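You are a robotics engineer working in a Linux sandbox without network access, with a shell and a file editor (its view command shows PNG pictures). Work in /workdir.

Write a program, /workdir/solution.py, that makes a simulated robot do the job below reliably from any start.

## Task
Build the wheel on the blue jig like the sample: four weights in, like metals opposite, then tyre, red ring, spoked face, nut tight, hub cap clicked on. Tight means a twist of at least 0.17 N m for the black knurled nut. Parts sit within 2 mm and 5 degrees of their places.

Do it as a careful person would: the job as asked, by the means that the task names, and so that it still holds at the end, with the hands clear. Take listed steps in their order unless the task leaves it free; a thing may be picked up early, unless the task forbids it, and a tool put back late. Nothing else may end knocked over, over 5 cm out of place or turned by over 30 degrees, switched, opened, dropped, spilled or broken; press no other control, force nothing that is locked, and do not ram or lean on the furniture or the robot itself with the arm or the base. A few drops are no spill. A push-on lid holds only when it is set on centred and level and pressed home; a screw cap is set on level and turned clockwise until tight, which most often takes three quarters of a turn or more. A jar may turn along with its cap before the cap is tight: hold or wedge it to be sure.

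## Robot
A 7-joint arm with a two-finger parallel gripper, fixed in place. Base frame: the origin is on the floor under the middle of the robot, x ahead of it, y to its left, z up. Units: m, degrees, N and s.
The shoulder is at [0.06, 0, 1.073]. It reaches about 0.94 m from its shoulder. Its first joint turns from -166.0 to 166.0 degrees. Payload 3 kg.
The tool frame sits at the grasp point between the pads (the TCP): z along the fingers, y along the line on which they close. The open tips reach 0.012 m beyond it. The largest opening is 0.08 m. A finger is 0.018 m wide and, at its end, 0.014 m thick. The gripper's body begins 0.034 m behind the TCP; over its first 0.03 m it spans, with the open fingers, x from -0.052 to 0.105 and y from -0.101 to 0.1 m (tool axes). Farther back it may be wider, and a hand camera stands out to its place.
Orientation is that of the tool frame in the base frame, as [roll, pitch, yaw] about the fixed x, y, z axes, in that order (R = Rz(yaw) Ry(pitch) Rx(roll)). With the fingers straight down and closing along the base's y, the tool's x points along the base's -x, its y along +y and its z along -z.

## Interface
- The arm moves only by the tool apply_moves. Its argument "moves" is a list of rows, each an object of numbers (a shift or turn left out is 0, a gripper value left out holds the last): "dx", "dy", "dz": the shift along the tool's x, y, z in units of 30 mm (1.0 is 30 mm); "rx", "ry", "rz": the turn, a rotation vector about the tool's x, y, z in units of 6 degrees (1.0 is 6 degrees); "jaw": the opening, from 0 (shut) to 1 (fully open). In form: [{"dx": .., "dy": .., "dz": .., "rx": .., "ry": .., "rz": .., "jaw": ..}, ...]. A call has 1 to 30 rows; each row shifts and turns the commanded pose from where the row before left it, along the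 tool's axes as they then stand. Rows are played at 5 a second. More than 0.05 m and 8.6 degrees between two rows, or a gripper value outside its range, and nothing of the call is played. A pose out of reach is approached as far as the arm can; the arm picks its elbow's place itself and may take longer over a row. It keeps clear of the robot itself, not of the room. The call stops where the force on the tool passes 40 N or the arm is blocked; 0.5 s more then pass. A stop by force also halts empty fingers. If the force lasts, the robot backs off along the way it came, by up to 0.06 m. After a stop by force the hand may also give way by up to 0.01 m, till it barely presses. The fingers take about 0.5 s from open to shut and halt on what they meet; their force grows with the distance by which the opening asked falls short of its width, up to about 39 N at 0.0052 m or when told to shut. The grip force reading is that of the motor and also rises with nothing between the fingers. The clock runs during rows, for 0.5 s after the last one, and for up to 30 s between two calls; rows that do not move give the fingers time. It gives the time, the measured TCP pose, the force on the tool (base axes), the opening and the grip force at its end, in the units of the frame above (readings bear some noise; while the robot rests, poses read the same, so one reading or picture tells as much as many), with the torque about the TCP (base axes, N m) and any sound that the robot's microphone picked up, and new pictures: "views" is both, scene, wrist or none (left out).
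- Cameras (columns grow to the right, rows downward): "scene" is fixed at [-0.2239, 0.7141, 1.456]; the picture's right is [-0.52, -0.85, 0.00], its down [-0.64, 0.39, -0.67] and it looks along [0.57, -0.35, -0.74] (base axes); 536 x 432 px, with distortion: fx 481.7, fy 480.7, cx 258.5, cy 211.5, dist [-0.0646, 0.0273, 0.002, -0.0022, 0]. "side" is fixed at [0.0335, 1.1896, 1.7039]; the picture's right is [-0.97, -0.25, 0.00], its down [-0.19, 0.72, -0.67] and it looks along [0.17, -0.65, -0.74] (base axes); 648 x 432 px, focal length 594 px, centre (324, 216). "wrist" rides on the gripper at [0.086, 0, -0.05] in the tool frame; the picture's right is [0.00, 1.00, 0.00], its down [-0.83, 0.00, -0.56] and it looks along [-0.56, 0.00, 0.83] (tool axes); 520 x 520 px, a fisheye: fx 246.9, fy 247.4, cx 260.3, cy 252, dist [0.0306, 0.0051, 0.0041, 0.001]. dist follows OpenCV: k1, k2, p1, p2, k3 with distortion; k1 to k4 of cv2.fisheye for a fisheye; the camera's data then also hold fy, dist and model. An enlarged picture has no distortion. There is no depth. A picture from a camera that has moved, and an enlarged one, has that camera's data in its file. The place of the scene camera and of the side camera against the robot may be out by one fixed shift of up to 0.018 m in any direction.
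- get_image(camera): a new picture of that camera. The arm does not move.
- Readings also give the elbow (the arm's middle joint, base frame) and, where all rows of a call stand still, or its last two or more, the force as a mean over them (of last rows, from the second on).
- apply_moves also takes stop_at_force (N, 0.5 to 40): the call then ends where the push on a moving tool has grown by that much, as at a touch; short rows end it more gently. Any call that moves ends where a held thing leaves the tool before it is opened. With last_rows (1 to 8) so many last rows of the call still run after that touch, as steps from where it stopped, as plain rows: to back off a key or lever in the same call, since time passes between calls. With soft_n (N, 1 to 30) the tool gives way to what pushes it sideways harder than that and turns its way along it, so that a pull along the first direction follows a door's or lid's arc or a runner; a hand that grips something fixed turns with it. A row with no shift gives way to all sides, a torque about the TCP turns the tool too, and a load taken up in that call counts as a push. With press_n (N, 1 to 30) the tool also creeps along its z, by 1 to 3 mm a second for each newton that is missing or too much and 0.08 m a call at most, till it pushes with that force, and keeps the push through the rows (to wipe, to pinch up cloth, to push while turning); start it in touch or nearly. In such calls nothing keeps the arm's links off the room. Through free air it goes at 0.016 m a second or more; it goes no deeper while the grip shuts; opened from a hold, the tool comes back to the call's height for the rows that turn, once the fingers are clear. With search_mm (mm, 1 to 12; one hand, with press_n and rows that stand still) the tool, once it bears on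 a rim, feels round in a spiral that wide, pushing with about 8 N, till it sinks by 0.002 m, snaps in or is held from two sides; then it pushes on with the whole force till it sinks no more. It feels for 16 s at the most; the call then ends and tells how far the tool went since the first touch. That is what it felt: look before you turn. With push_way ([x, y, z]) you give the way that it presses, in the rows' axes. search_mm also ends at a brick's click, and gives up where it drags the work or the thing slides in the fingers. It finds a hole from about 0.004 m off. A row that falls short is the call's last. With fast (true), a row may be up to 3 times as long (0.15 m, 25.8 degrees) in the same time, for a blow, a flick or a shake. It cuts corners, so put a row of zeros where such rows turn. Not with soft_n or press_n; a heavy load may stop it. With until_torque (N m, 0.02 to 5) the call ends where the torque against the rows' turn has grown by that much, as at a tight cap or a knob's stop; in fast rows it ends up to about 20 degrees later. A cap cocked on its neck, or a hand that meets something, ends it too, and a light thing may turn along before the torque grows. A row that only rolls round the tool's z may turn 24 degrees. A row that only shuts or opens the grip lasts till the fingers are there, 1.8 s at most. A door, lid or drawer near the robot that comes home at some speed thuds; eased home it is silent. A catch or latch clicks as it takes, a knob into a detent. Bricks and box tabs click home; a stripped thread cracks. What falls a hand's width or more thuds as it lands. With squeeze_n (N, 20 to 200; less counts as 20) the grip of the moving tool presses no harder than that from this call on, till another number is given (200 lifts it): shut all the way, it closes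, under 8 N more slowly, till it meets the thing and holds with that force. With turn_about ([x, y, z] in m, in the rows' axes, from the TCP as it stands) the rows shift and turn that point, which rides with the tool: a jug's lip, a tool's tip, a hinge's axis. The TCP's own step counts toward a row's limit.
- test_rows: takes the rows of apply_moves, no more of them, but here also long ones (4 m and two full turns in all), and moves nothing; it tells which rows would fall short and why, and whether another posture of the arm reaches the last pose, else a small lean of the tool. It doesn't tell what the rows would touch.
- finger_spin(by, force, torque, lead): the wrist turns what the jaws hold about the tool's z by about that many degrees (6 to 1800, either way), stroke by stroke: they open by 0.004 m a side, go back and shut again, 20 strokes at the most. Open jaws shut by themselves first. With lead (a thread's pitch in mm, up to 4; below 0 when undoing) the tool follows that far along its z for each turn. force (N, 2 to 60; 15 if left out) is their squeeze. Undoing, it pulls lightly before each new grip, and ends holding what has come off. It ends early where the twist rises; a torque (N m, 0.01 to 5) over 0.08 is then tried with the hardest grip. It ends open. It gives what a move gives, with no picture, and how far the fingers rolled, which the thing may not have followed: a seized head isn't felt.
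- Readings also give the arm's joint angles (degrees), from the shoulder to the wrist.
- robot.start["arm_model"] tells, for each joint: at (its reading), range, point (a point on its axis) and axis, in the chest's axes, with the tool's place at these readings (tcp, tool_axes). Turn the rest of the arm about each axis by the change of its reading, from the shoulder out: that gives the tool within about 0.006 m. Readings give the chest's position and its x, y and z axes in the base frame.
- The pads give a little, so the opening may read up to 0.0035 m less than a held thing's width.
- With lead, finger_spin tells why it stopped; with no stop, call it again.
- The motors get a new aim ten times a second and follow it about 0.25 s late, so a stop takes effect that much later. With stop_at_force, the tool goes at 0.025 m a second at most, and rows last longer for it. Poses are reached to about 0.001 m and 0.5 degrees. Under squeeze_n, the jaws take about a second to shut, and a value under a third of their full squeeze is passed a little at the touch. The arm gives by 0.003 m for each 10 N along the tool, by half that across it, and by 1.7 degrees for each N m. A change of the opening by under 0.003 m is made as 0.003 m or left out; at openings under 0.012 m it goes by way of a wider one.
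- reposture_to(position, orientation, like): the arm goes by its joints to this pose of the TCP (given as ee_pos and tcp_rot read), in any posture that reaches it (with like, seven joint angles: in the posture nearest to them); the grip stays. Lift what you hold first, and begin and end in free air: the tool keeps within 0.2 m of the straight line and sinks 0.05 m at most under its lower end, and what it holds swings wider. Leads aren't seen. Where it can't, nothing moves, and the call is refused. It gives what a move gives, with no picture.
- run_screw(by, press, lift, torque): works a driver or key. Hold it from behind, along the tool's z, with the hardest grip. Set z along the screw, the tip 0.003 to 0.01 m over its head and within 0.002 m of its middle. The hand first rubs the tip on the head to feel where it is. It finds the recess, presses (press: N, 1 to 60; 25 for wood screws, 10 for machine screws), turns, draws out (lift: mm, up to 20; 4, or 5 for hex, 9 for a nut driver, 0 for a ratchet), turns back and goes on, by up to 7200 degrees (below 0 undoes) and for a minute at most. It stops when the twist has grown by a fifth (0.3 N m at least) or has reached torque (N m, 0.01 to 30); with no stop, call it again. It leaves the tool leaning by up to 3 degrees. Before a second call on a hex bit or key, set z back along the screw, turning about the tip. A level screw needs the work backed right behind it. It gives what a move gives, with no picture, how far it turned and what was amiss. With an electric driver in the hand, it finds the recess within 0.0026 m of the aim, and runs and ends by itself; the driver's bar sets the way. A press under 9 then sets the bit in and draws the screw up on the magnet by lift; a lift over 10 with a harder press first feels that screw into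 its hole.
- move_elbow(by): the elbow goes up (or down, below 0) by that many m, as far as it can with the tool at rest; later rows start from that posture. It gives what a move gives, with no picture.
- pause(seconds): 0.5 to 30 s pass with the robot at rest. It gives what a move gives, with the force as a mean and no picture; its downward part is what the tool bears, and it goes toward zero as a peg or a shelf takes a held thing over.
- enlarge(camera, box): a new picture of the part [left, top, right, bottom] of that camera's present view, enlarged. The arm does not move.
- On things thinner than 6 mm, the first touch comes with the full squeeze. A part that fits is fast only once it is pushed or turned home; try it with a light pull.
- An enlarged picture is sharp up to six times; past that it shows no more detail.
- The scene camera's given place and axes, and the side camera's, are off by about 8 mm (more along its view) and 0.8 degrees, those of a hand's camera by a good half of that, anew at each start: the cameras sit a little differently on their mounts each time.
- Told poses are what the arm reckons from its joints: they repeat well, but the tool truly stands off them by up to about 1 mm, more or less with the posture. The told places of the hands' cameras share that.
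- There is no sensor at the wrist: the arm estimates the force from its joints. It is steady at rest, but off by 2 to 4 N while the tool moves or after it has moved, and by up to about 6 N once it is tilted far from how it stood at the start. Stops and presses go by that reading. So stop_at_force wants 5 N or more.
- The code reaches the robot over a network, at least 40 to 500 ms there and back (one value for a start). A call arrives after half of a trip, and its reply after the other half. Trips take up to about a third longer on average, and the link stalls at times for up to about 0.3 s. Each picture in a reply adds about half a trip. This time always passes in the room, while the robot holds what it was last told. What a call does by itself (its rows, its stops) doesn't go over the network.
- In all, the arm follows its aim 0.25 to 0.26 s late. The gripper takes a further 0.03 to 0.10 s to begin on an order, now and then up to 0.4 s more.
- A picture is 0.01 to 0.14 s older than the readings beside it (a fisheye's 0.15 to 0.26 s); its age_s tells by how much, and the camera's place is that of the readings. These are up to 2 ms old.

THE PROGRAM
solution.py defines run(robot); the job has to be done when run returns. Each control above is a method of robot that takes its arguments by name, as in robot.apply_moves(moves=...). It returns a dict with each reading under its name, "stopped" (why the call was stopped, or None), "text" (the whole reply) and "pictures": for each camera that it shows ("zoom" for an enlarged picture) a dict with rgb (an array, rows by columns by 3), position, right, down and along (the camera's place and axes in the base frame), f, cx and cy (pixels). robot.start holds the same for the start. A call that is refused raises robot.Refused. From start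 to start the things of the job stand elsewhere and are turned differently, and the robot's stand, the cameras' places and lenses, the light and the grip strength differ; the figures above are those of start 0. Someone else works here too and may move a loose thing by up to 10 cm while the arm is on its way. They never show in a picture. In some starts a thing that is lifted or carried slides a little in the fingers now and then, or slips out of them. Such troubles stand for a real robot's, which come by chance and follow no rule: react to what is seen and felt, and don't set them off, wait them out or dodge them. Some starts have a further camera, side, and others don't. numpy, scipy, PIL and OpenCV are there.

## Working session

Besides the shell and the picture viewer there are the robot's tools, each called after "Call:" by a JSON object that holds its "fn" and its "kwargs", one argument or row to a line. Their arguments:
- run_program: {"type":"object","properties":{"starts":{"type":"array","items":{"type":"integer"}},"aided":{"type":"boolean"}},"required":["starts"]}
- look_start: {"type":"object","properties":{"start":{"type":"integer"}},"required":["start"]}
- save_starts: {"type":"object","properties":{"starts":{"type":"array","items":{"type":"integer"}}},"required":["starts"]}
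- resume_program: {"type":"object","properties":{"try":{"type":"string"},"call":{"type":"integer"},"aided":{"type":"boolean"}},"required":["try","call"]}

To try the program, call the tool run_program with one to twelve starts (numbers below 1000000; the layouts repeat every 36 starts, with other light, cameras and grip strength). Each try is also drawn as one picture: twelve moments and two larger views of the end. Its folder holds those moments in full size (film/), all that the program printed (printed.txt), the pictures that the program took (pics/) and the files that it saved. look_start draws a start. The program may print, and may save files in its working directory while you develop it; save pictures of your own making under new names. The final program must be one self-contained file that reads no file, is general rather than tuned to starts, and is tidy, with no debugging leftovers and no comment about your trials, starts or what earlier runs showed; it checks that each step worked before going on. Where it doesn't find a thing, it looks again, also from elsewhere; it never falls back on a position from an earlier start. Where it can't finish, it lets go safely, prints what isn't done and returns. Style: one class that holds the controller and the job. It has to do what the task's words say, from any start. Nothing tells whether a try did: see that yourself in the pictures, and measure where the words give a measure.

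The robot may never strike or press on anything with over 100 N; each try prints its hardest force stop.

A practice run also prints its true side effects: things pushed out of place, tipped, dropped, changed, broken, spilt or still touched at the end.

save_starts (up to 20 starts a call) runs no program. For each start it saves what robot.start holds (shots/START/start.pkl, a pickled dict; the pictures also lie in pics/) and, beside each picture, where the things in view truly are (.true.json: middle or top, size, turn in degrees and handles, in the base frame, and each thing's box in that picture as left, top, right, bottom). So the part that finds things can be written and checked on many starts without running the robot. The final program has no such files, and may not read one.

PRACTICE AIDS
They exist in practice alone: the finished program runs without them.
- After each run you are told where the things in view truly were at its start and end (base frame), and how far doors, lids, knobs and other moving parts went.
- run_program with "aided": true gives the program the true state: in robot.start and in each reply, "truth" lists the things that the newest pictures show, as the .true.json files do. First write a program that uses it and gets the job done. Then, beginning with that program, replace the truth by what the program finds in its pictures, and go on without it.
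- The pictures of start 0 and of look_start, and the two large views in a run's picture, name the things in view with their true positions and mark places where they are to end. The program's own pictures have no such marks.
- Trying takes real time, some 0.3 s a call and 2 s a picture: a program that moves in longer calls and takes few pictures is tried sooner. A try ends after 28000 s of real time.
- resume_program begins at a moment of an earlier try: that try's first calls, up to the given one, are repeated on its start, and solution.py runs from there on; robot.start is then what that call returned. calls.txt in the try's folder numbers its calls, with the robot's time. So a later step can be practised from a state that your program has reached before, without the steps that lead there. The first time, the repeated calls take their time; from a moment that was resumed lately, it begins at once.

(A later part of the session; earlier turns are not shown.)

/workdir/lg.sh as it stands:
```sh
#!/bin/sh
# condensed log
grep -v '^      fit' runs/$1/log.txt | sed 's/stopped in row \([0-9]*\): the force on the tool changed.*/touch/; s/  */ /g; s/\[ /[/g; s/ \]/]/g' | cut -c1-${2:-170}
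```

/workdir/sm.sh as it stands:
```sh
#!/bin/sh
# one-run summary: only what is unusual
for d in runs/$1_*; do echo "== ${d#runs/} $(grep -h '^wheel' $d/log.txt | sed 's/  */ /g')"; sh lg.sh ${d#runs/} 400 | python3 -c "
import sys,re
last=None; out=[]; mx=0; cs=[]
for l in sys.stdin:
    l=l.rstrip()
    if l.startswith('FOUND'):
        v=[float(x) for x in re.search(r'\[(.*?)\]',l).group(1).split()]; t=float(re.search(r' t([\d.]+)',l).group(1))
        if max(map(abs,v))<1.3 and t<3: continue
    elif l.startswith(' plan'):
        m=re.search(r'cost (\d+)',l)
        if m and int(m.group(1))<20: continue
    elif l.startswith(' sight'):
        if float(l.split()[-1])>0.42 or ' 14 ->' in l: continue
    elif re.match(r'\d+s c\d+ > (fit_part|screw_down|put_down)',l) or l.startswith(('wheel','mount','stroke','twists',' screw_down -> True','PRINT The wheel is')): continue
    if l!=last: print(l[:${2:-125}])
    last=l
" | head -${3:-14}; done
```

Call:
{"fn": "run_program", "kwargs": {
  "starts": [163,164,165,166,167,168,169,170,171,172,173,174],
  "aided": true
}}

```text
start 163: the program ran to its end; ended at 491 s after 308 calls; force stops 0; side effects: none; picture: runs/056_start163/film.png
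truly, at the start (base frame, m): brass wheel weight middle [0.239, 0.709, 0.763], turned -12.0 degrees; brass wheel weight middle [0.115, 0.63, 0.763], turned -136.0 degrees; steel wheel weight middle [0.334, 0.495, 0.763], turned 60.0 degrees; steel wheel weight middle [0.184, 0.588, 0.763], turned -141.0 degrees; knobbly crawler tyre middle [0.384, 0.616, 0.768], turned -3.0 degrees; red bead ring middle [0.267, 0.544, 0.754], turned 118.0 degrees; spoked wheel face middle [0.273, 0.632, 0.754], turned 172.0 degrees; black knurled nut middle [0.516, 0.557, 0.757], turned -154.0 degrees; yellow hub cap middle [0.655, 0.551, 0.755], turned -65.0 degrees; fresh cell middle [0.141, 0.8, 0.759], turned 0.0 degrees; fresh cell middle [0.16, 0.8, 0.759], turned 0.0 degrees; fresh cell middle [0.179, 0.8, 0.759], turned 0.0 degrees; cell tray middle [0.17, 0.8, 0.759], turned 0.0 degrees; fresh cell middle [0.198, 0.8, 0.759], turned 0.0 degrees; wooden weight block middle [0.357, 0.708, 0.756], turned 0.0 degrees
truly, at the end (base frame, m): brass wheel weight middle [0.511, 0.67, 0.794], turned -27.0 degrees; brass wheel weight middle [0.479, 0.67, 0.794], turned -160.0 degrees; steel wheel weight middle [0.495, 0.686, 0.794], turned -31.0 degrees; steel wheel weight middle [0.495, 0.654, 0.794], turned 110.0 degrees; knobbly crawler tyre middle [0.495, 0.67, 0.794], turned -15.0 degrees; red bead ring middle [0.496, 0.67, 0.812], turned 90.0 degrees; spoked wheel face middle [0.495, 0.67, 0.816], turned 154.0 degrees; black knurled nut middle [0.495, 0.67, 0.827], turned -123.0 degrees; yellow hub cap middle [0.495, 0.67, 0.836], turned -77.0 degrees; grey rim barrel middle [0.495, 0.67, 0.799], turned 0.0 degrees; wooden weight block middle [0.357, 0.708, 0.756],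 turned 0.0 degrees; sample sign middle [0.66, 0.625, 0.763], turned 0.0 degrees; finished sample wheel middle [0.66, 0.72, 0.788], turned 0.0 degrees; steel parts dish middle [0.38, 0.835, 0.771], turned 0.0 degrees; parts scale tare button middle [0.655, 0.834, 0.769], slid to -0.0 (shut 0.0, open 0.002); parts scale middle [0.6, 0.92, 0.759], turned 0.0 degrees
truly, parts that move: brake knob turns from -120 (shut) to 120 (open) degrees: -0 at the start, -0 to -0 on the way, -0 at the end; parts scale tare button slides from 0 (shut) to 2 (open) mm: -0 at the start, -0 to -0 on the way, -0 at the end
The wheel is built.

start 164: the program ran to its end; ended at 411 s after 301 calls; force stops 0; side effects: none; picture: runs/056_start164/film.png
truly, at the start (base frame, m): brass wheel weight middle [0.444, 0.61, 0.763], turned 69.0 degrees; brass wheel weight middle [0.343, 0.448, 0.763], turned 77.0 degrees; steel wheel weight middle [0.404, 0.439, 0.763], turned -25.0 degrees; steel wheel weight middle [0.325, 0.593, 0.763], turned -25.0 degrees; knobbly crawler tyre middle [0.41, 0.523, 0.768], turned -4.0 degrees; red bead ring middle [0.252, 0.564, 0.754], turned -1.0 degrees; spoked wheel face middle [0.267, 0.636, 0.754], turned -7.0 degrees; black knurled nut middle [0.297, 0.466, 0.757], turned -62.0 degrees; yellow hub cap middle [0.632, 0.564, 0.755], turned 122.0 degrees; fresh cell middle [0.192, 0.75, 0.759], turned 0.0 degrees
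truly, at the end (base frame, m): brass wheel weight middle [0.561, 0.619, 0.794], turned 70.0 degrees; brass wheel weight middle [0.529, 0.62, 0.794], turned 77.0 degrees; steel wheel weight middle [0.545, 0.636, 0.794], turned -107.0 degrees; steel wheel weight middle [0.545, 0.604, 0.794], turned -120.0 degrees; knobbly crawler tyre middle [0.546, 0.62, 0.794], turned 0.0 degrees; red bead ring middle [0.546, 0.62, 0.812], turned -29.0 degrees; spoked wheel face middle [0.546, 0.62, 0.816], turned -30.0 degrees; black knurled nut middle [0.545, 0.62, 0.827], turned -160.0 degrees; yellow hub cap middle [0.545, 0.62, 0.836], turned 153.0 degrees; grey rim barrel middle [0.545, 0.62, 0.799], turned 0.0 degrees; wooden weight block middle [0.407, 0.658, 0.756], turned 0.0 degrees; sample sign middle [0.71, 0.575, 0.763], turned 0.0 degrees; finished sample wheel middle [0.71, 0.67, 0.788], turned 0.0 degrees; steel parts dish middle [0.43, 0.785, 0.771], turned 0.0 degrees; parts scale tare button middle [0.705, 0.784, 0.769], slid to -0.0 (shut 0.0, open 0.002); fresh cell middle [0.248, 0.75, 0.759], turned 0.0 degrees
truly, parts that move: steering trim knob turns from -120 (shut) to 120 (open) degrees: -0 at the start, -0 to -0 on the way, -0 at the end; brake knob turns from -120 (shut) to 120 (open) degrees: -0 at the start, -0 to -0 on the way, -0 at the end; steering rate knob turns from -120 (shut) to 120 (open) degrees: -0 at the start, -0 to -0 on the way, -0 at the end; top amber parts case right latch turns from 0 (shut) to 90 (open) degrees: -0 at the start, -0 to -0 on the way, -0 at the end; middle amber parts case right latch turns from 0 (shut) to 90 (open) degrees: -0 at the start, -0 to -0 on the way, -0 at the end; parts scale tare button slides from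 0 (shut) to 2 (open) mm: -0 at the start, -0 to -0 on the way, -0 at the end
The wheel is built.

start 165: the program ran to its end; ended at 660 s after 370 calls; force stops 0; side effects: none; picture: runs/056_start165/film.png
truly, at the start (base frame, m): brass wheel weight middle [0.207, 0.568, 0.763], turned -10.0 degrees; brass wheel weight middle [0.114, 0.632, 0.763], turned 2.0 degrees; steel wheel weight middle [0.141, 0.732, 0.763], turned 58.0 degrees; steel wheel weight middle [0.183, 0.599, 0.763], turned 50.0 degrees; knobbly crawler tyre middle [0.299, 0.588, 0.768], turned 47.0 degrees; red bead ring middle [0.041, 0.656, 0.754], turned 153.0 degrees; spoked wheel face middle [0.184, 0.678, 0.754], turned -178.0 degrees; black knurled nut middle [0.083, 0.741, 0.757], turned 103.0 degrees; yellow hub cap middle [0.481, 0.717, 0.755], turned 16.0 degrees; grey rim barrel middle [0.395, 0.72, 0.799], turned 0.0 degrees
truly, at the end (base frame, m): brass wheel weight middle [0.379, 0.72, 0.794], turned -29.0 degrees; brass wheel weight middle [0.411, 0.72, 0.794], turned -23.0 degrees; steel wheel weight middle [0.395, 0.704, 0.794], turned -49.0 degrees; steel wheel weight middle [0.395, 0.736, 0.794], turned 115.0 degrees; knobbly crawler tyre middle [0.395, 0.721, 0.794], turned 52.0 degrees; red bead ring middle [0.395, 0.72, 0.812], turned 141.0 degrees; spoked wheel face middle [0.395, 0.72, 0.816], turned 177.0 degrees; black knurled nut middle [0.395, 0.72, 0.827], turned 7.0 degrees; yellow hub cap middle [0.395, 0.72, 0.836], turned -37.0 degrees; grey rim barrel middle [0.395, 0.72, 0.799], turned -1.0 degrees; wooden weight block middle [0.257, 0.758, 0.756], turned 0.0 degrees; sample sign middle [0.56, 0.675, 0.763], turned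 0.0 degrees; finished sample wheel middle [0.56, 0.77, 0.788], turned 0.0 degrees; steel parts dish middle [0.28, 0.885, 0.771], turned 0.0 degrees; parts scale tare button middle [0.555, 0.884, 0.769], slid to -0.0 (shut 0.0, open 0.002); parts scale middle [0.5, 0.97, 0.759], turned 0.0 degrees
truly, parts that move: brake knob turns from -120 (shut) to 120 (open) degrees: -0 at the start, -0 to -0 on the way, -0 at the end; throttle rate knob turns from -120 (shut) to 120 (open) degrees: -0 at the start, -0 to -0 on the way, -0 at the end; steering rate knob turns from -120 (shut) to 120 (open) degrees: -0 at the start, -0 to -0 on the way, -0 at the end; parts scale tare button slides from 0 (shut) to 2 (open) mm: -0 at the start, -0 to -0 on the way, -0 at the end
Trying again: the tyre slipped out of the fingers
Trying again: the red ring slipped out of the fingers
Trying again: the red ring is no longer where it was
The wheel is built.

start 166: the program ran to its end; ended at 464 s after 306 calls; force stops 0; side effects: none; picture: runs/056_start166/film.png
truly, at the start (base frame, m): brass wheel weight middle [0.225, 0.712, 0.763], turned 81.0 degrees; brass wheel weight middle [0.138, 0.668, 0.763], turned -169.0 degrees; steel wheel weight middle [0.15, 0.59, 0.763], turned 118.0 degrees; steel wheel weight middle [0.078, 0.629, 0.763], turned 110.0 degrees; knobbly crawler tyre middle [0.243, 0.6, 0.768], turned 11.0 degrees; red bead ring middle [0.098, 0.744, 0.754], turned 112.0 degrees; spoked wheel face middle [0.008, 0.695, 0.754], turned -94.0 degrees; black knurled nut middle [0.453, 0.584, 0.757], turned 42.0 degrees; yellow hub cap middle [0.375, 0.595, 0.755], turned 13.0 degrees
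truly, at the end (base frame, m): brass wheel weight middle [0.411, 0.72, 0.794], turned 64.0 degrees; brass wheel weight middle [0.379, 0.721, 0.794], turned 165.0 degrees; steel wheel weight middle [0.395, 0.736, 0.794], turned 177.0 degrees; steel wheel weight middle [0.395, 0.704, 0.794], turned -8.0 degrees; knobbly crawler tyre middle [0.396, 0.72, 0.794], turned -1.0 degrees; red bead ring middle [0.396, 0.72, 0.812], turned 60.0 degrees; spoked wheel face middle [0.395, 0.72, 0.816], turned 173.0 degrees; black knurled nut middle [0.395, 0.72, 0.827], turned -18.0 degrees; yellow hub cap middle [0.395, 0.72, 0.836], turned -42.0 degrees; grey rim barrel middle [0.395, 0.72, 0.799], turned 0.0 degrees; wooden weight block middle [0.257, 0.758, 0.756], turned 0.0 degrees; sample sign middle [0.56, 0.675, 0.763], turned 0.0 degrees; finished sample wheel middle [0.56, 0.77, 0.788], turned 0.0 degrees; steel parts dish middle [0.28, 0.885, 0.771], turned 0.0 degrees; parts scale tare button middle [0.555, 0.884, 0.769], slid to -0.0 (shut 0.0, open 0.002); parts scale middle [0.5, 0.97, 0.759], turned 0.0 degrees
truly, parts that move: brake knob turns from -120 (shut) to 120 (open) degrees: -0 at the start, -0 to -0 on the way, -0 at the end; throttle rate knob turns from -120 (shut) to 120 (open) degrees: -0 at the start, -0 to -0 on the way, -0 at the end; steering rate knob turns from -120 (shut) to 120 (open) degrees: -0 at the start, -0 to -0 on the way, -0 at the end; parts scale tare button slides from 0 (shut) to 2 (open) mm: -0 at the start, -0 to -0 on the way, -0 at the end
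The wheel is built.

start 167: the program ran to its end; ended at 487 s after 337 calls; force stops 0; side effects: none; picture: runs/056_start167/film.png
truly, at the start (base frame, m): brass wheel weight middle [0.128, 0.605, 0.763], turned 108.0 degrees; brass wheel weight middle [0.298, 0.664, 0.763], turned -63.0 degrees; steel wheel weight middle [0.332, 0.512, 0.763], turned 73.0 degrees; steel wheel weight middle [0.299, 0.49, 0.763], turned 143.0 degrees; knobbly crawler tyre middle [0.317, 0.585, 0.768], turned 0.0 degrees; red bead ring middle [0.161, 0.493, 0.754], turned 180.0 degrees; spoked wheel face middle [0.214, 0.586, 0.754], turned 0.0 degrees; black knurled nut middle [0.454, 0.583, 0.757], turned 172.0 degrees; yellow hub cap middle [0.421, 0.507, 0.755], turned 154.0 degrees
truly, at the end (base frame, m): brass wheel weight middle [0.429, 0.67, 0.794], turned 84.0 degrees; brass wheel weight middle [0.461, 0.67, 0.794], turned -117.0 degrees; steel wheel weight middle [0.445, 0.686, 0.794], turned -81.0 degrees; steel wheel weight middle [0.445, 0.654, 0.794], turned 46.0 degrees; knobbly crawler tyre middle [0.445, 0.67, 0.794], turned -11.0 degrees; red bead ring middle [0.445, 0.67, 0.812], turned 158.0 degrees; spoked wheel face middle [0.445, 0.67, 0.816], turned -19.0 degrees; black knurled nut middle [0.445, 0.67, 0.827], turned 66.0 degrees; yellow hub cap middle [0.445, 0.67, 0.836], turned 162.0 degrees; grey rim barrel middle [0.445, 0.67, 0.799], turned 0.0 degrees; wooden weight block middle [0.307, 0.708, 0.756], turned 0.0 degrees; sample sign middle [0.61, 0.625, 0.763], turned 0.0 degrees; finished sample wheel middle [0.61, 0.72, 0.788], turned 0.0 degrees; steel parts dish middle [0.33, 0.835, 0.771], turned 0.0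 degrees; parts scale tare button middle [0.605, 0.834, 0.769], slid to -0.0 (shut 0.0, open 0.002); parts scale middle [0.55, 0.92, 0.759], turned 0.0 degrees
truly, parts that move: brake knob turns from -120 (shut) to 120 (open) degrees: -0 at the start, -0 to -0 on the way, -0 at the end; throttle rate knob turns from -120 (shut) to 120 (open) degrees: -0 at the start, -0 to -0 on the way, -0 at the end; steering rate knob turns from -120 (shut) to 120 (open) degrees: -0 at the start, -0 to -0 on the way, -0 at the end; parts scale tare button slides from 0 (shut) to 2 (open) mm: -0 at the start, -0 to -0 on the way, -0 at the end
Trying again: the steel weight sits badly in the fingers
The wheel is built.

start 168: the program ran to its end; ended at 555 s after 313 calls; force stops 0; side effects: none; picture: runs/056_start168/film.png
truly, at the start (base frame, m): brass wheel weight middle [0.174, 0.577, 0.763], turned 126.0 degrees; brass wheel weight middle [0.18, 0.489, 0.763], turned -146.0 degrees; steel wheel weight middle [0.066, 0.59, 0.763], turned 142.0 degrees; steel wheel weight middle [0.088, 0.669, 0.763], turned -162.0 degrees; knobbly crawler tyre middle [0.269, 0.556, 0.768], turned -94.0 degrees; red bead ring middle [0.115, 0.506, 0.754], turned 158.0 degrees; spoked wheel face middle [0.159, 0.632, 0.754], turned -163.0 degrees; black knurled nut middle [0.116, 0.567, 0.757], turned 80.0 degrees; yellow hub cap middle [0.429, 0.778, 0.755], turned 147.0 degrees; wooden weight block middle [0.257, 0.708, 0.756], turned 0.0 degrees; grey rim barrel middle [0.395, 0.67, 0.799], turned 0.0 degrees
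truly, at the end (base frame, m): brass wheel weight middle [0.411, 0.67, 0.794], turned 106.0 degrees; brass wheel weight middle [0.379, 0.67, 0.794], turned -160.0 degrees; steel wheel weight middle [0.395, 0.654, 0.794], turned 23.0 degrees; steel wheel weight middle [0.395, 0.686, 0.794], turned 77.0 degrees; knobbly crawler tyre middle [0.395, 0.67, 0.794], turned -101.0 degrees; red bead ring middle [0.396, 0.67, 0.812], turned 132.0 degrees; spoked wheel face middle [0.396, 0.67, 0.816], turned 176.0 degrees; black knurled nut middle [0.395, 0.67, 0.827], turned -24.0 degrees; yellow hub cap middle [0.395, 0.67, 0.836], turned 95.0 degrees; grey rim barrel middle [0.395, 0.67, 0.799], turned 0.0 degrees; wooden weight block middle [0.257, 0.708, 0.756], turned 0.0 degrees; sample sign middle [0.56, 0.625, 0.763], turned 0.0 degrees; finished sample wheel middle [0.56, 0.72, 0.788], turned 0.0 degrees; steel parts dish middle [0.28, 0.835, 0.771], turned 0.0 degrees; parts scale tare button middle [0.555, 0.834, 0.769], slid to -0.0 (shut 0.0, open 0.002); parts scale middle [0.5, 0.92, 0.759], turned 0.0 degrees
truly, parts that move: brake knob turns from -120 (shut) to 120 (open) degrees: -0 at the start, -0 to -0 on the way, -0 at the end; parts scale tare button slides from 0 (shut) to 2 (open) mm: -0 at the start, -0 to -0 on the way, -0 at the end
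The wheel is built.

start 169: the program ran to its end; ended at 415 s after 312 calls; force stops 0; side effects: none; picture: runs/056_start169/film.png
truly, at the start (base frame, m): brass wheel weight middle [0.139, 0.512, 0.763], turned 28.0 degrees; brass wheel weight middle [0.208, 0.643, 0.763], turned -78.0 degrees; steel wheel weight middle [0.238, 0.471, 0.763], turned 2.0 degrees; steel wheel weight middle [0.173, 0.456, 0.763], turned 30.0 degrees; knobbly crawler tyre middle [0.329, 0.506, 0.768], turned 59.0 degrees; red bead ring middle [0.114, 0.657, 0.754], turned 0.0 degrees; spoked wheel face middle [0.199, 0.525, 0.754], turned -89.0 degrees; black knurled nut middle [0.53, 0.465, 0.757], turned 109.0 degrees; yellow hub cap middle [0.594, 0.459, 0.755], turned 33.0 degrees; grey rim barrel middle [0.445, 0.62, 0.799], turned 0.0 degrees
truly, at the end (base frame, m): brass wheel weight middle [0.429, 0.62, 0.794], turned 6.0 degrees; brass wheel weight middle [0.461, 0.62, 0.794], turned -97.0 degrees; steel wheel weight middle [0.445, 0.636, 0.794], turned -97.0 degrees; steel wheel weight middle [0.445, 0.604, 0.794], turned -75.0 degrees; knobbly crawler tyre middle [0.445, 0.62, 0.794], turned 56.0 degrees; red bead ring middle [0.444, 0.62, 0.812], turned -27.0 degrees; spoked wheel face middle [0.444, 0.62, 0.816], turned -103.0 degrees; black knurled nut middle [0.445, 0.62, 0.827], turned 40.0 degrees; yellow hub cap middle [0.445, 0.62, 0.836], turned 52.0 degrees; grey rim barrel middle [0.445, 0.62, 0.799], turned 0.0 degrees; wooden weight block middle [0.307, 0.658, 0.756], turned 0.0 degrees; sample sign middle [0.61, 0.575, 0.763], turned 0.0 degrees; finished sample wheel middle [0.61, 0.67, 0.788], turned 0.0 degrees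; steel parts dish middle [0.33, 0.785, 0.771], turned 0.0 degrees; parts scale tare button middle [0.605, 0.784, 0.769], slid to -0.0 (shut 0.0, open 0.002); parts scale middle [0.55, 0.87, 0.759], turned 0.0 degrees
truly, parts that move: brake knob turns from -120 (shut) to 120 (open) degrees: -0 at the start, -0 to -0 on the way, -0 at the end; top amber parts case right latch turns from 0 (shut) to 90 (open) degrees: -0 at the start, -0 to -0 on the way, -0 at the end; middle amber parts case right latch turns from 0 (shut) to 90 (open) degrees: -0 at the start, -0 to -0 on the way, -0 at the end; parts scale tare button slides from 0 (shut) to 2 (open) mm: -0 at the start, -0 to -0 on the way, -0 at the end
Trying again: the red ring is no longer where it was
The wheel is built.

start 170: the program ran to its end; ended at 435 s after 182 calls; force stops 0; side effects: none; picture: runs/056_start170/film.png
truly, at the start (base frame, m): brass wheel weight middle [0.176, 0.633, 0.763], turned -76.0 degrees; brass wheel weight middle [0.308, 0.839, 0.763], turned -169.0 degrees; steel wheel weight middle [0.23, 0.684, 0.763], turned 44.0 degrees; steel wheel weight middle [0.275, 0.629, 0.763], turned -176.0 degrees; knobbly crawler tyre middle [0.308, 0.711, 0.768], turned 177.0 degrees; red bead ring middle [0.168, 0.777, 0.754], turned -108.0 degrees; spoked wheel face middle [0.332, 0.606, 0.754], turned 138.0 degrees; black knurled nut middle [0.065, 0.73, 0.757], turned 141.0 degrees; yellow hub cap middle [0.209, 0.644, 0.755], turned 7.0 degrees
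truly, at the end (base frame, m): brass wheel weight middle [0.176, 0.633, 0.763], turned -76.0 degrees; brass wheel weight middle [0.308, 0.839, 0.763], turned -169.0 degrees; steel wheel weight middle [0.23, 0.684, 0.763], turned 44.0 degrees; steel wheel weight middle [0.275, 0.629, 0.763], turned -176.0 degrees; knobbly crawler tyre middle [0.308, 0.711, 0.768], turned 177.0 degrees; red bead ring middle [0.168, 0.777, 0.754], turned -108.0 degrees; spoked wheel face middle [0.332, 0.606, 0.754], turned 138.0 degrees; black knurled nut middle [0.065, 0.73, 0.757], turned 141.0 degrees; yellow hub cap middle [0.209, 0.644, 0.755], turned 7.0 degrees; grey rim barrel middle [0.445, 0.77, 0.799], turned 0.0 degrees; wooden weight block middle [0.307, 0.808, 0.756], turned 0.0 degrees; sample sign middle [0.61, 0.725, 0.763], turned 0.0 degrees; finished sample wheel middle [0.61, 0.82, 0.788], turned 0.0 degrees; steel parts dish middle [0.33, 0.935, 0.771], turned 0.0 degrees; parts scale tare button middle [0.605, 0.934, 0.769], slid to -0.0 (shut 0.0, open 0.002); fresh cell middle [0.148, 0.9, 0.759], turned 0.0 degrees
truly, parts that move: brake knob turns from -120 (shut) to 120 (open) degrees: -0 at the start, -0 to -0 on the way, -0 at the end; steering rate knob turns from -120 (shut) to 120 (open) degrees: -0 at the start, -0 to -0 on the way, -0 at the end; throttle rate knob turns from -120 (shut) to 120 (open) degrees: -0 at the start, -0 to -0 on the way, -0 at the end; steering trim knob turns from -120 (shut) to 120 (open) degrees: -0 at the start, -0 to -0 on the way, -0 at the end; throttle trim knob turns from -120 (shut) to 120 (open) degrees: -0 at the start, -0 to -0 on the way, -0 at the end; parts scale tare button slides from 0 (shut) to 2 (open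) mm: -0 at the start, -0 to -0 on the way, -0 at the end; steering wheel turns from 0 (shut) to 35 (open) degrees: -0 at the start, -0 to -0 on the way, -0 at the end; servo spline turns from -60 (shut) to 60 (open) degrees: -0 at the start, -0 to -0 on the way, -0 at the end
Trying again: the barrel on the blue jig wasn't found
Trying again: the barrel on the blue jig wasn't found
Giving up: the barrel on the blue jig wasn't found
Not done: brass weight, brass weight, steel weight, steel weight, tyre, red ring, spoked face, nut, hub cap

start 171: the program ran to its end; ended at 584 s after 367 calls; force stops 0; side effects: none; picture: runs/056_start171/film.png
truly, at the start (base frame, m): brass wheel weight middle [0.312, 0.684, 0.763], turned 133.0 degrees; brass wheel weight middle [0.346, 0.623, 0.763], turned -21.0 degrees; steel wheel weight middle [0.381, 0.709, 0.763], turned 151.0 degrees; steel wheel weight middle [0.458, 0.758, 0.767], turned 0.0 degrees; knobbly crawler tyre middle [0.421, 0.629, 0.768], turned 5.0 degrees; red bead ring middle [0.273, 0.574, 0.754], turned -64.0 degrees; spoked wheel face middle [0.288, 0.749, 0.754], turned 60.0 degrees; black knurled nut middle [0.235, 0.68, 0.757], turned -94.0 degrees; yellow hub cap middle [0.374, 0.542, 0.755], turned -100.0 degrees
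truly, at the end (base frame, m): brass wheel weight middle [0.528, 0.72, 0.794], turned 132.0 degrees; brass wheel weight middle [0.56, 0.72, 0.794], turned 8.0 degrees; steel wheel weight middle [0.544, 0.704, 0.794], turned -132.0 degrees; steel wheel weight middle [0.545, 0.736, 0.794], turned 48.0 degrees; knobbly crawler tyre middle [0.544, 0.72, 0.794], turned 26.0 degrees; red bead ring middle [0.544, 0.719, 0.812], turned -19.0 degrees; spoked wheel face middle [0.544, 0.72, 0.816], turned 70.0 degrees; black knurled nut middle [0.545, 0.72, 0.827], turned -96.0 degrees; yellow hub cap middle [0.545, 0.72, 0.836], turned -48.0 degrees; grey rim barrel middle [0.545, 0.72, 0.799], turned 0.0 degrees; wooden weight block middle [0.408, 0.757, 0.756], turned -1.0 degrees; sample sign middle [0.71, 0.675, 0.763], turned 0.0 degrees; finished sample wheel middle [0.71, 0.77, 0.788], turned 0.0 degrees; steel parts dish middle [0.43, 0.885, 0.771], turned 0.0 degrees; parts scale tare button middle [0.705, 0.884, 0.769], slid to -0.0 (shut 0.0, open 0.002); parts scale middle [0.65, 0.97, 0.759], turned 0.0 degrees
truly, parts that move: brake knob turns from -120 (shut) to 120 (open) degrees: -0 at the start, -0 to -0 on the way, -0 at the end; steering rate knob turns from -120 (shut) to 120 (open) degrees: -0 at the start, -0 to -0 on the way, -0 at the end; throttle rate knob turns from -120 (shut) to 120 (open) degrees: -0 at the start, -0 to -0 on the way, -0 at the end; steering trim knob turns from -120 (shut) to 120 (open) degrees: -0 at the start, -0 to -0 on the way, -0 at the end; throttle trim knob turns from -120 (shut) to 120 (open) degrees: -0 at the start, -0 to -0 on the way, -0 at the end; parts scale tare button slides from 0 (shut) to 2 (open) mm: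 -0 at the start, -0 to -0 on the way, -0 at the end
The wheel is built.

start 172: the program ran to its end; ended at 557 s after 377 calls; force stops 0; side effects: none; picture: runs/056_start172/film.png
truly, at the start (base frame, m): brass wheel weight middle [0.13, 0.713, 0.763], turned -47.0 degrees; brass wheel weight middle [0.192, 0.651, 0.763], turned 74.0 degrees; steel wheel weight middle [0.183, 0.703, 0.763], turned 163.0 degrees; steel wheel weight middle [0.3, 0.708, 0.763], turned 17.0 degrees; knobbly crawler tyre middle [0.267, 0.635, 0.768], turned 0.0 degrees; red bead ring middle [0.083, 0.646, 0.754], turned -74.0 degrees; spoked wheel face middle [0.046, 0.737, 0.754], turned -101.0 degrees; black knurled nut middle [0.154, 0.609, 0.757], turned 106.0 degrees; yellow hub cap middle [0.245, 0.709, 0.755], turned -117.0 degrees
truly, at the end (base frame, m): brass wheel weight middle [0.38, 0.72, 0.794], turned -69.0 degrees; brass wheel weight middle [0.411, 0.719, 0.794], turned 40.0 degrees; steel wheel weight middle [0.395, 0.704, 0.794], turned 50.0 degrees; steel wheel weight middle [0.396, 0.736, 0.794], turned 83.0 degrees; knobbly crawler tyre middle [0.396, 0.72, 0.794], turned -11.0 degrees; red bead ring middle [0.396, 0.72, 0.812], turned -80.0 degrees; spoked wheel face middle [0.395, 0.72, 0.816], turned -165.0 degrees; black knurled nut middle [0.395, 0.72, 0.827], turned 9.0 degrees; yellow hub cap middle [0.395, 0.72, 0.836], turned -139.0 degrees; grey rim barrel middle [0.395, 0.72, 0.799], turned -1.0 degrees; wooden weight block middle [0.257, 0.758, 0.756], turned 0.0 degrees; sample sign middle [0.56, 0.675, 0.763], turned 0.0 degrees; finished sample wheel middle [0.56, 0.77, 0.788], turned 0.0 degrees; steel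 parts dish middle [0.28, 0.885, 0.771], turned 0.0 degrees; parts scale tare button middle [0.555, 0.884, 0.769], slid to -0.0 (shut 0.0, open 0.002); parts scale middle [0.5, 0.97, 0.759], turned 0.0 degrees
truly, parts that move: brake knob turns from -120 (shut) to 120 (open) degrees: -0 at the start, -0 to -0 on the way, -0 at the end; throttle rate knob turns from -120 (shut) to 120 (open) degrees: -0 at the start, -0 to -0 on the way, -0 at the end; parts scale tare button slides from 0 (shut) to 2 (open) mm: -0 at the start, -0 to -0 on the way, -0 at the end
The wheel is built.

start 173: the program ran to its end; ended at 607 s after 398 calls; force stops 0; side effects: none; picture: runs/056_start173/film.png
truly, at the start (base frame, m): brass wheel weight middle [0.564, 0.26, 0.763], turned -171.0 degrees; brass wheel weight middle [0.618, 0.32, 0.763], turned 58.0 degrees; steel wheel weight middle [0.557, 0.125, 0.763], turned -132.0 degrees; steel wheel weight middle [0.642, 0.265, 0.763], turned 95.0 degrees; knobbly crawler tyre middle [0.608, 0.052, 0.768], turned -14.0 degrees; red bead ring middle [0.606, 0.215, 0.754], turned -56.0 degrees; spoked wheel face middle [0.497, 0.291, 0.754], turned 179.0 degrees; black knurled nut middle [0.686, 0.175, 0.757], turned 34.0 degrees; yellow hub cap middle [0.538, 0.177, 0.755], turned 28.0 degrees; brake knob middle [0.454, 0.63, 0.909], turned to -0.0 degrees (shut -120.0, open 120.0); steering rate knob middle [0.449, 0.651, 0.919], turned to -0.0 degrees (shut -120.0, open 120.0); steering trim knob middle [0.443, 0.673, 0.929], turned to -0.0 degrees (shut -120.0, open 120.0); throttle rate knob middle [0.467, 0.656, 0.919], turned to -0.0 degrees (shut -120.0, open 120.0); throttle trim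 knob middle [0.462, 0.678, 0.929], turned to -0.0 degrees (shut -120.0, open 120.0); transmitter middle [0.449, 0.69, 0.846], turned -76.0 degrees; throttle trigger middle [0.442, 0.716, 0.871], turned to 0.0 degrees (shut 0.0, open 22.0)
truly, at the end (base frame, m): brass wheel weight middle [0.799, 0.077, 0.794], turned 179.0 degrees; brass wheel weight middle [0.777, 0.1, 0.794], turned 19.0 degrees; steel wheel weight middle [0.8, 0.1, 0.794], turned 34.0 degrees; steel wheel weight middle [0.777, 0.078, 0.794], turned 0.0 degrees; knobbly crawler tyre middle [0.788, 0.089, 0.794], turned -14.0 degrees; red bead ring middle [0.788, 0.089, 0.812], turned -65.0 degrees; spoked wheel face middle [0.788, 0.089, 0.816], turned 152.0 degrees; black knurled nut middle [0.789, 0.089, 0.827], turned 13.0 degrees; yellow hub cap middle [0.789, 0.089, 0.836], turned 11.0 degrees; grey rim barrel middle [0.789, 0.089, 0.799], turned -45.0 degrees; wooden weight block middle [0.718, 0.213, 0.756], turned -45.0 degrees; sample sign middle [0.873, -0.06, 0.763], turned -45.0 degrees; finished sample wheel middle [0.94, 0.007, 0.788], turned -45.0 degrees; steel parts dish middle [0.824, 0.287, 0.771], turned -45.0 degrees; parts scale tare button middle [1.017, 0.092, 0.769], slid to -0.0 (shut 0.0, open 0.002); fresh cell middle [0.671, 0.39, 0.759], turned -45.0 degrees
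truly, parts that move: brake knob turns from -120 (shut) to 120 (open) degrees: -0 at the start, -0 to -0 on the way, -0 at the end; steering rate knob turns from -120 (shut) to 120 (open) degrees: -0 at the start, -0 to -0 on the way, -0 at the end; steering trim knob turns from -120 (shut) to 120 (open) degrees: -0 at the start, -0 to -0 on the way, -0 at the end; throttle rate knob turns from -120 (shut) to 120 (open) degrees: -0 at the start, -0 to -0 on the way, -0 at the end; throttle trim knob turns from -120 (shut) to 120 (open) degrees: -0 at the start, -0 to -0 on the way, -0 at the end; throttle trigger turns from 0 (shut) to 22 (open) degrees: 0 at the start, 0 to 0 on the way, 0 at the end; top amber parts case right latch turns from 0 (shut) to 90 (open) degrees: -0 at the start, -0 to -0 on the way, -0 at the end; middle amber parts case right latch turns from 0 (shut) to 90 (open) degrees: -0 at the start, -0 to -0 on the way, -0 at the end
Trying again: the steel weight slipped out of the fingers
Trying again: the steel weight slipped out of the fingers
Trying again: the red ring slipped out of the fingers
The wheel is built.

start 174: the program ran to its end; ended at 484 s after 301 calls; force stops 0; side effects: none; picture: runs/056_start174/film.png
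truly, at the start (base frame, m): brass wheel weight middle [0.435, 0.366, 0.763], turned -51.0 degrees; brass wheel weight middle [0.483, 0.223, 0.763], turned -14.0 degrees; steel wheel weight middle [0.512, 0.104, 0.763], turned 15.0 degrees; steel wheel weight middle [0.405, 0.34, 0.763], turned -136.0 degrees; knobbly crawler tyre middle [0.57, 0.192, 0.768], turned -61.0 degrees; red bead ring middle [0.476, 0.318, 0.754], turned -93.0 degrees; spoked wheel face middle [0.527, 0.4, 0.754], turned -42.0 degrees; black knurled nut middle [0.654, 0.109, 0.757], turned 105.0 degrees; yellow hub cap middle [0.4, 0.275, 0.755], turned -149.0 degrees; brake knob middle [0.383, 0.7, 0.909], turned to -0.0 degrees (shut -120.0, open 120.0); steering rate knob middle [0.378, 0.722, 0.919], turned to -0.0 degrees (shut -120.0, open 120.0); steering trim knob middle [0.372, 0.744, 0.929], turned to -0.0 degrees (shut -120.0, open 120.0); throttle rate knob middle [0.396, 0.726, 0.919], turned to -0.0 degrees (shut -120.0, open 120.0); throttle trim knob middle [0.391, 0.748, 0.929], turned to -0.0 degrees (shut -120.0, open 120.0); transmitter middle [0.379, 0.76, 0.846], turned -76.0 degrees; throttle trigger middle [0.371, 0.787, 0.871], turned to 0.0 degrees (shut 0.0, open 22.0)
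truly, at the end (base frame, m): brass wheel weight middle [0.706, 0.171, 0.794], turned -81.0 degrees; brass wheel weight middle [0.729, 0.149, 0.794], turned -25.0 degrees; steel wheel weight middle [0.729, 0.171, 0.794], turned -75.0 degrees; steel wheel weight middle [0.706, 0.149, 0.794], turned 103.0 degrees; knobbly crawler tyre middle [0.718, 0.16, 0.794], turned -71.0 degrees; red bead ring middle [0.718, 0.16, 0.812], turned -117.0 degrees; spoked wheel face middle [0.718, 0.16, 0.816], turned -90.0 degrees; black knurled nut middle [0.718, 0.16, 0.827], turned -39.0 degrees; yellow hub cap middle [0.718, 0.16, 0.836], turned -175.0 degrees; grey rim barrel middle [0.718, 0.16, 0.799], turned -45.0 degrees; wooden weight block middle [0.647, 0.284, 0.756], turned -45.0 degrees; sample sign middle [0.803, 0.011, 0.763], turned -45.0 degrees; finished sample wheel middle [0.87, 0.078, 0.788], turned -45.0 degrees; steel parts dish middle [0.753, 0.357, 0.771], turned -45.0 degrees; parts scale tare button middle [0.947, 0.162, 0.769], slid to -0.0 (shut 0.0, open 0.002); parts scale middle [0.969, 0.262, 0.759], turned -45.0 degrees
truly, parts that move: brake knob turns from -120 (shut) to 120 (open) degrees: -0 at the start, -0 to -0 on the way, -0 at the end; steering rate knob turns from -120 (shut) to 120 (open) degrees: -0 at the start, -0 to -0 on the way, -0 at the end; steering trim knob turns from -120 (shut) to 120 (open) degrees: -0 at the start, -0 to -0 on the way, -0 at the end; throttle rate knob turns from -120 (shut) to 120 (open) degrees: -0 at the start, -0 to -0 on the way, -0 at the end; throttle trim knob turns from -120 (shut) to 120 (open) degrees: -0 at the start, -0 to -0 on the way, -0 at the end; throttle trigger turns from 0 (shut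) to 22 (open) degrees: 0 at the start, 0 to 0 on the way, 0 at the end; top amber parts case right latch turns from 0 (shut) to 90 (open) degrees: -0 at the start, -0 to -0 on the way, -0 at the end; middle amber parts case right latch turns from 0 (shut) to 90 (open) degrees: -0 at the start, -0 to -0 on the way, -0 at the end
The wheel is built.
```

```bash
cd /workdir && sh lg.sh 056_start170 200 | head -80; ls runs/056_start170 | head -50; cat mk.sh; wc -l src/*
```

```text
PRINT Trying again: the barrel on the blue jig wasn't found
PRINT Trying again: the barrel on the blue jig wasn't found
PRINT Giving up: the barrel on the blue jig wasn't found
PRINT Not done: brass weight, brass weight, steel weight, steel weight, tyre, red ring, spoked face, nut, hub cap
mount [0. 0. 0. 0. 0. 0.] wheel [436. 740. 766.] cpu 158.053277099
calls.txt
f000.jpg
f000.pkl
f001.jpg
f001.pkl
f002.jpg
f002.pkl
f003.jpg
f003.pkl
f004.jpg
f004.pkl
f005.jpg
f005.pkl
f006.jpg
f006.pkl
f007.jpg
f007.pkl
f008.jpg
f008.pkl
f009.jpg
f009.pkl
f010.jpg
f010.pkl
f011.jpg
f011.pkl
f012.jpg
f012.pkl
f013.jpg
f013.pkl
f014.jpg
f014.pkl
f015.jpg
f015.pkl
f016.jpg
f016.pkl
f017.jpg
f017.pkl
f018.jpg
f018.pkl
f019.jpg
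f019.pkl
f020.jpg
f020.pkl
f021.jpg
f021.pkl
f022.jpg
f022.pkl
f023.jpg
f023.pkl
f024.jpg
#!/bin/sh
case "$1" in run) z="src/z_run.py";; "") z="src/z_dev.py";; *) z="src/z_dev.py src/z_$1.py";; esac
cat src/a_geo.py src/b_vis.py src/c_map.py src/d_plan.py src/e_job.py $z > solution.py
python3 -m pyflakes solution.py 2>/dev/null; python3 -c "import ast;ast.parse(open('solution.py').read())"
   244 src/a_geo.py
   244 src/b_vis.py
   167 src/c_map.py
    91 src/d1.py
    10 src/d2.py
   129 src/d_plan.py
    51 src/dev.py
   754 src/e_job.py
   111 src/geo.py
    18 src/x_exp.py
   122 src/z_dev.py
    29 src/z_drop.py
    89 src/z_exp.py
    27 src/z_flip.py
    16 src/z_nut.py
    16 src/z_pole.py
    14 src/z_reach.py
     4 src/z_run.py
    48 src/z_slip.py
    11 src/z_verb.py
    15 src/z_vs.py
  2210 total
```

```bash
cd /workdir && sh sm.sh 056 160 8
```

```text
== 056_start163 wheel [495.2 670.7 766. ] 0.8 0
 c129 {} at [494.2 691.3 824.] F [-0.7, -4.5, 0.2] T [0.46, 0.13, 0.23] w 0.0107 37.8 touch
 is_in False [0.2 0.6 5.5] 0.2
 c131 {'press_n': 8} at [494. 688.7 811.1] F [-0.9, -1.6, 1.4] T [0.28, -0.19, 0.06] w 0.0107 38.0 stopped in row 10: it sank and bears again, or is held from t
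 is_in True [0.2 -1.6 -7.5] 0.6
 c151 {} at [495.7 649.9 822.1] F [-0.4, -1.4, 0.5] T [0.18, 0.09, 0.33] w 0.0107 38.0 touch
 is_in False [0.4 -0.7 5.9] 1.7
 c153 {'press_n': 8} at [494.2 646.7 809.5] F [0.2, -2.0, 0.0] T [0.43, -0.05, 0.16] w 0.0107 38.1 stopped in row 10: it sank and bears again, or is held from t
 GRIP moved True [-2. 0.5 0.5] 5.5 f52
== 056_start164 wheel [544. 619.7 765.8] 0.786 0
 GRIP moved True [-0.6 -0.4 -2.] 0.6 f73
 c293 {'stop_at_force': 25} at [544.8 619.8 847.4] F [-4.0, -3.7, 15.3] T [-0.06, 0.1, -0.1] w 0.0185 40.0 ['heard: snap'] snap
== 056_start165 wheel [393.8 719.8 766.1] 0.793 0
 plan cap -> None
141s c78 > move_away cap
 move_away -> True
 c161 {} at [395.2 699.5 822.8] F [1.2, -0.7, 1.1] T [0.18, 0.12, 0.1] w 0.0109 31.9 touch
 GRIP moved True [1. 0. 0.5] 3.8 f52
 is_in False [0.5 -0.8 5.4] 3.8
 c163 {'press_n': 8} at [394.5 702. 808.8] F [1.0, -0.9, 1.7] T [0.16, 0.13, 0.18] w 0.0109 31.9 stopped in row 10: it sank and bears again, or is held from two
 is_in True [-0. 1.7 -8.3] 3.7
== 056_start166 wheel [394.3 720. 766.2] 0.794 0
 GRIP moved True [2.1 0. -0.3] 0.7 f61
 c298 {'stop_at_force': 25} at [394.3 720.8 847.7] F [-4.1, -9.3, 20.9] T [-0.08, -0.09, 0.18] w 0.0186 30.1 ['heard: snap'] snap
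== 056_start167 wheel [445.4 670.9 765.7] 0.774 0
 c129 {} at [443.8 691.8 822.7] F [-0.1, -0.1, -0.4] T [-0.02, 0.0, -0.04] w 0.0108 26.2 touch
 GRIP moved True [-4.9 0.5 0.5] 14.5 f43
 is_in False [-0.3 5.2 8.5] 14.4
 c131 {'press_n': 8} at [443.3 690. 807.7] F [1.6, -0.4, -0.3] T [0.01, 0.3, -0.1] w 0.0108 25.9 stopped in row 10: it sank and bears again, or is held from two
 is_in False [-0.6 3.4 -6.4] 14.2
PRINT Trying again: the steel weight sits badly in the fingers
 GRIP moved True [4. -0.3 0.1] 14.4 f44
 c138 {} at [562. 539.8 776.6] F [-1.4, 0.9, -0.1] T [-0.18, 0.01, 0.0] w 0.0108 25.6 touch
== 056_start168 wheel [395.9 669.3 765.7] 0.749 0
 plan cap -> None
138s c78 > move_away cap
 c87 {} at [578.5 540.9 768.4] F [-1.9, -0.1, 0.5] T [0.02, -0.1, 0.01] w 0.0179 40.8 touch
 move_away -> True
 is_in True [0.1 -0.1 1.5] 0.3
 c305 {'stop_at_force': 25} at [396.1 670.5 847.1] F [-5.5, -9.3, 20.2] T [-0.15, 0.04, 0.0] w 0.0179 41.2 ['heard: snap'] snap
== 056_start169 wheel [444.4 619.2 765.8] 0.729 0
 sight ring 8 -> [112.4 655.3 750.] t0 0.06675
PRINT Trying again: the red ring is no longer where it was
219s c183 > search
FOUND ring [-329.5 -54.2 -58.] t0.0 f63 TRUE [-329.2 -53.3 -11.8] t0 err [-0.4 -0.9 0.]
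 c304 {'stop_at_force': 25} at [445.8 620.3 847.4] F [-2.7, -6.0, 20.7] T [-0.28, 0.17, 0.21] w 0.0184 40.4 ['heard: snap'] snap
== 056_start170 
PRINT Trying again: the barrel on the blue jig wasn't found
PRINT Giving up: the barrel on the blue jig wasn't found
PRINT Not done: brass weight, brass weight, steel weight, steel weight, tyre, red ring, spoked face, nut, hub cap
== 056_start171 wheel [545.5 719.2 766. ] 0.868 0
 plan brass -> cost 23 w 12 held 6.0 lean 28>28 roll 0 sw 299>329 tilt 0>7
 is_in True [0.2 -0.7 2.5] 6.9
 is_in True [0.8 0.8 3.8] 7.4
 is_in True [0.1 0.2 1.6] 0.2
 GRIP moved True [-0.2 -0.6 -1.9] 1.4 f89
 c359 {'stop_at_force': 25} at [545.3 720. 850.2] F [-1.5, -6.0, 18.7] T [-0.22, 0.13, 0.02] w 0.0187 20.5 ['heard: snap'] snap
== 056_start172 wheel [394.8 720. 766.1] 0.794 0
 GRIP moved True [3.2 0. -0.1] 0.5 f55
 c226 {} at [395. 720.8 844.] F [-0.2, -0.1, -2.8] T [0.08, 0.03, -0.04] w 0.0238 22.1 touch
 c369 {'stop_at_force': 25} at [394.6 721.2 846.7] F [-2.8, -8.2, 17.7] T [-0.07, 0.16, -0.01] w 0.0192 22.1 ['heard: snap'] snap
== 056_start173 wheel [787.4 87.3 766. ] 0.733 -45
 GRIP moved True [0.1 -0.5 -2.] 0.2 f24
 c124 {} at [740.7 112.6 856.5] F [0.0, 0.0, 2.6] T [0.01, 0.0, 0.16] w 0.0 17.3 stopped in row 10: the held thing left the tool; the commanded pose is now the 
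PRINT Trying again: the steel weight slipped out of the fingers
 changed [-44. 8. 12.] 0.38
189s c136 > search
FOUND steel [-62.9 8.2 -25.] t90.0 f49 TRUE [-63.2 23. -10.] t90 err [-1.1 -1.3 0.]
200s c142 > move_away steel
 plan steel -> cost 47 w 12 held 10.1 lean -31>51 roll 0 sw 160>306 tilt 90>8
== 056_start174 wheel [717.8 160.4 766. ] 0.677 -45
 GRIP moved True [2.1 -0. 0.3] 1.0 f54
 c227 {} at [718.1 159.9 847.5] F [-1.2, -1.4, 0.6] T [0.02, -0.2, -0.03] w 0.0233 43.3 touch
 is_in True [0.2 1.3 2.5] 0.2
 c293 {'stop_at_force': 25} at [717.5 159.9 847.4] F [-9.2, -3.3, 21.4] T [-0.08, 0.2, 0.09] w 0.0184 43.7 ['heard: snap'] snap
```

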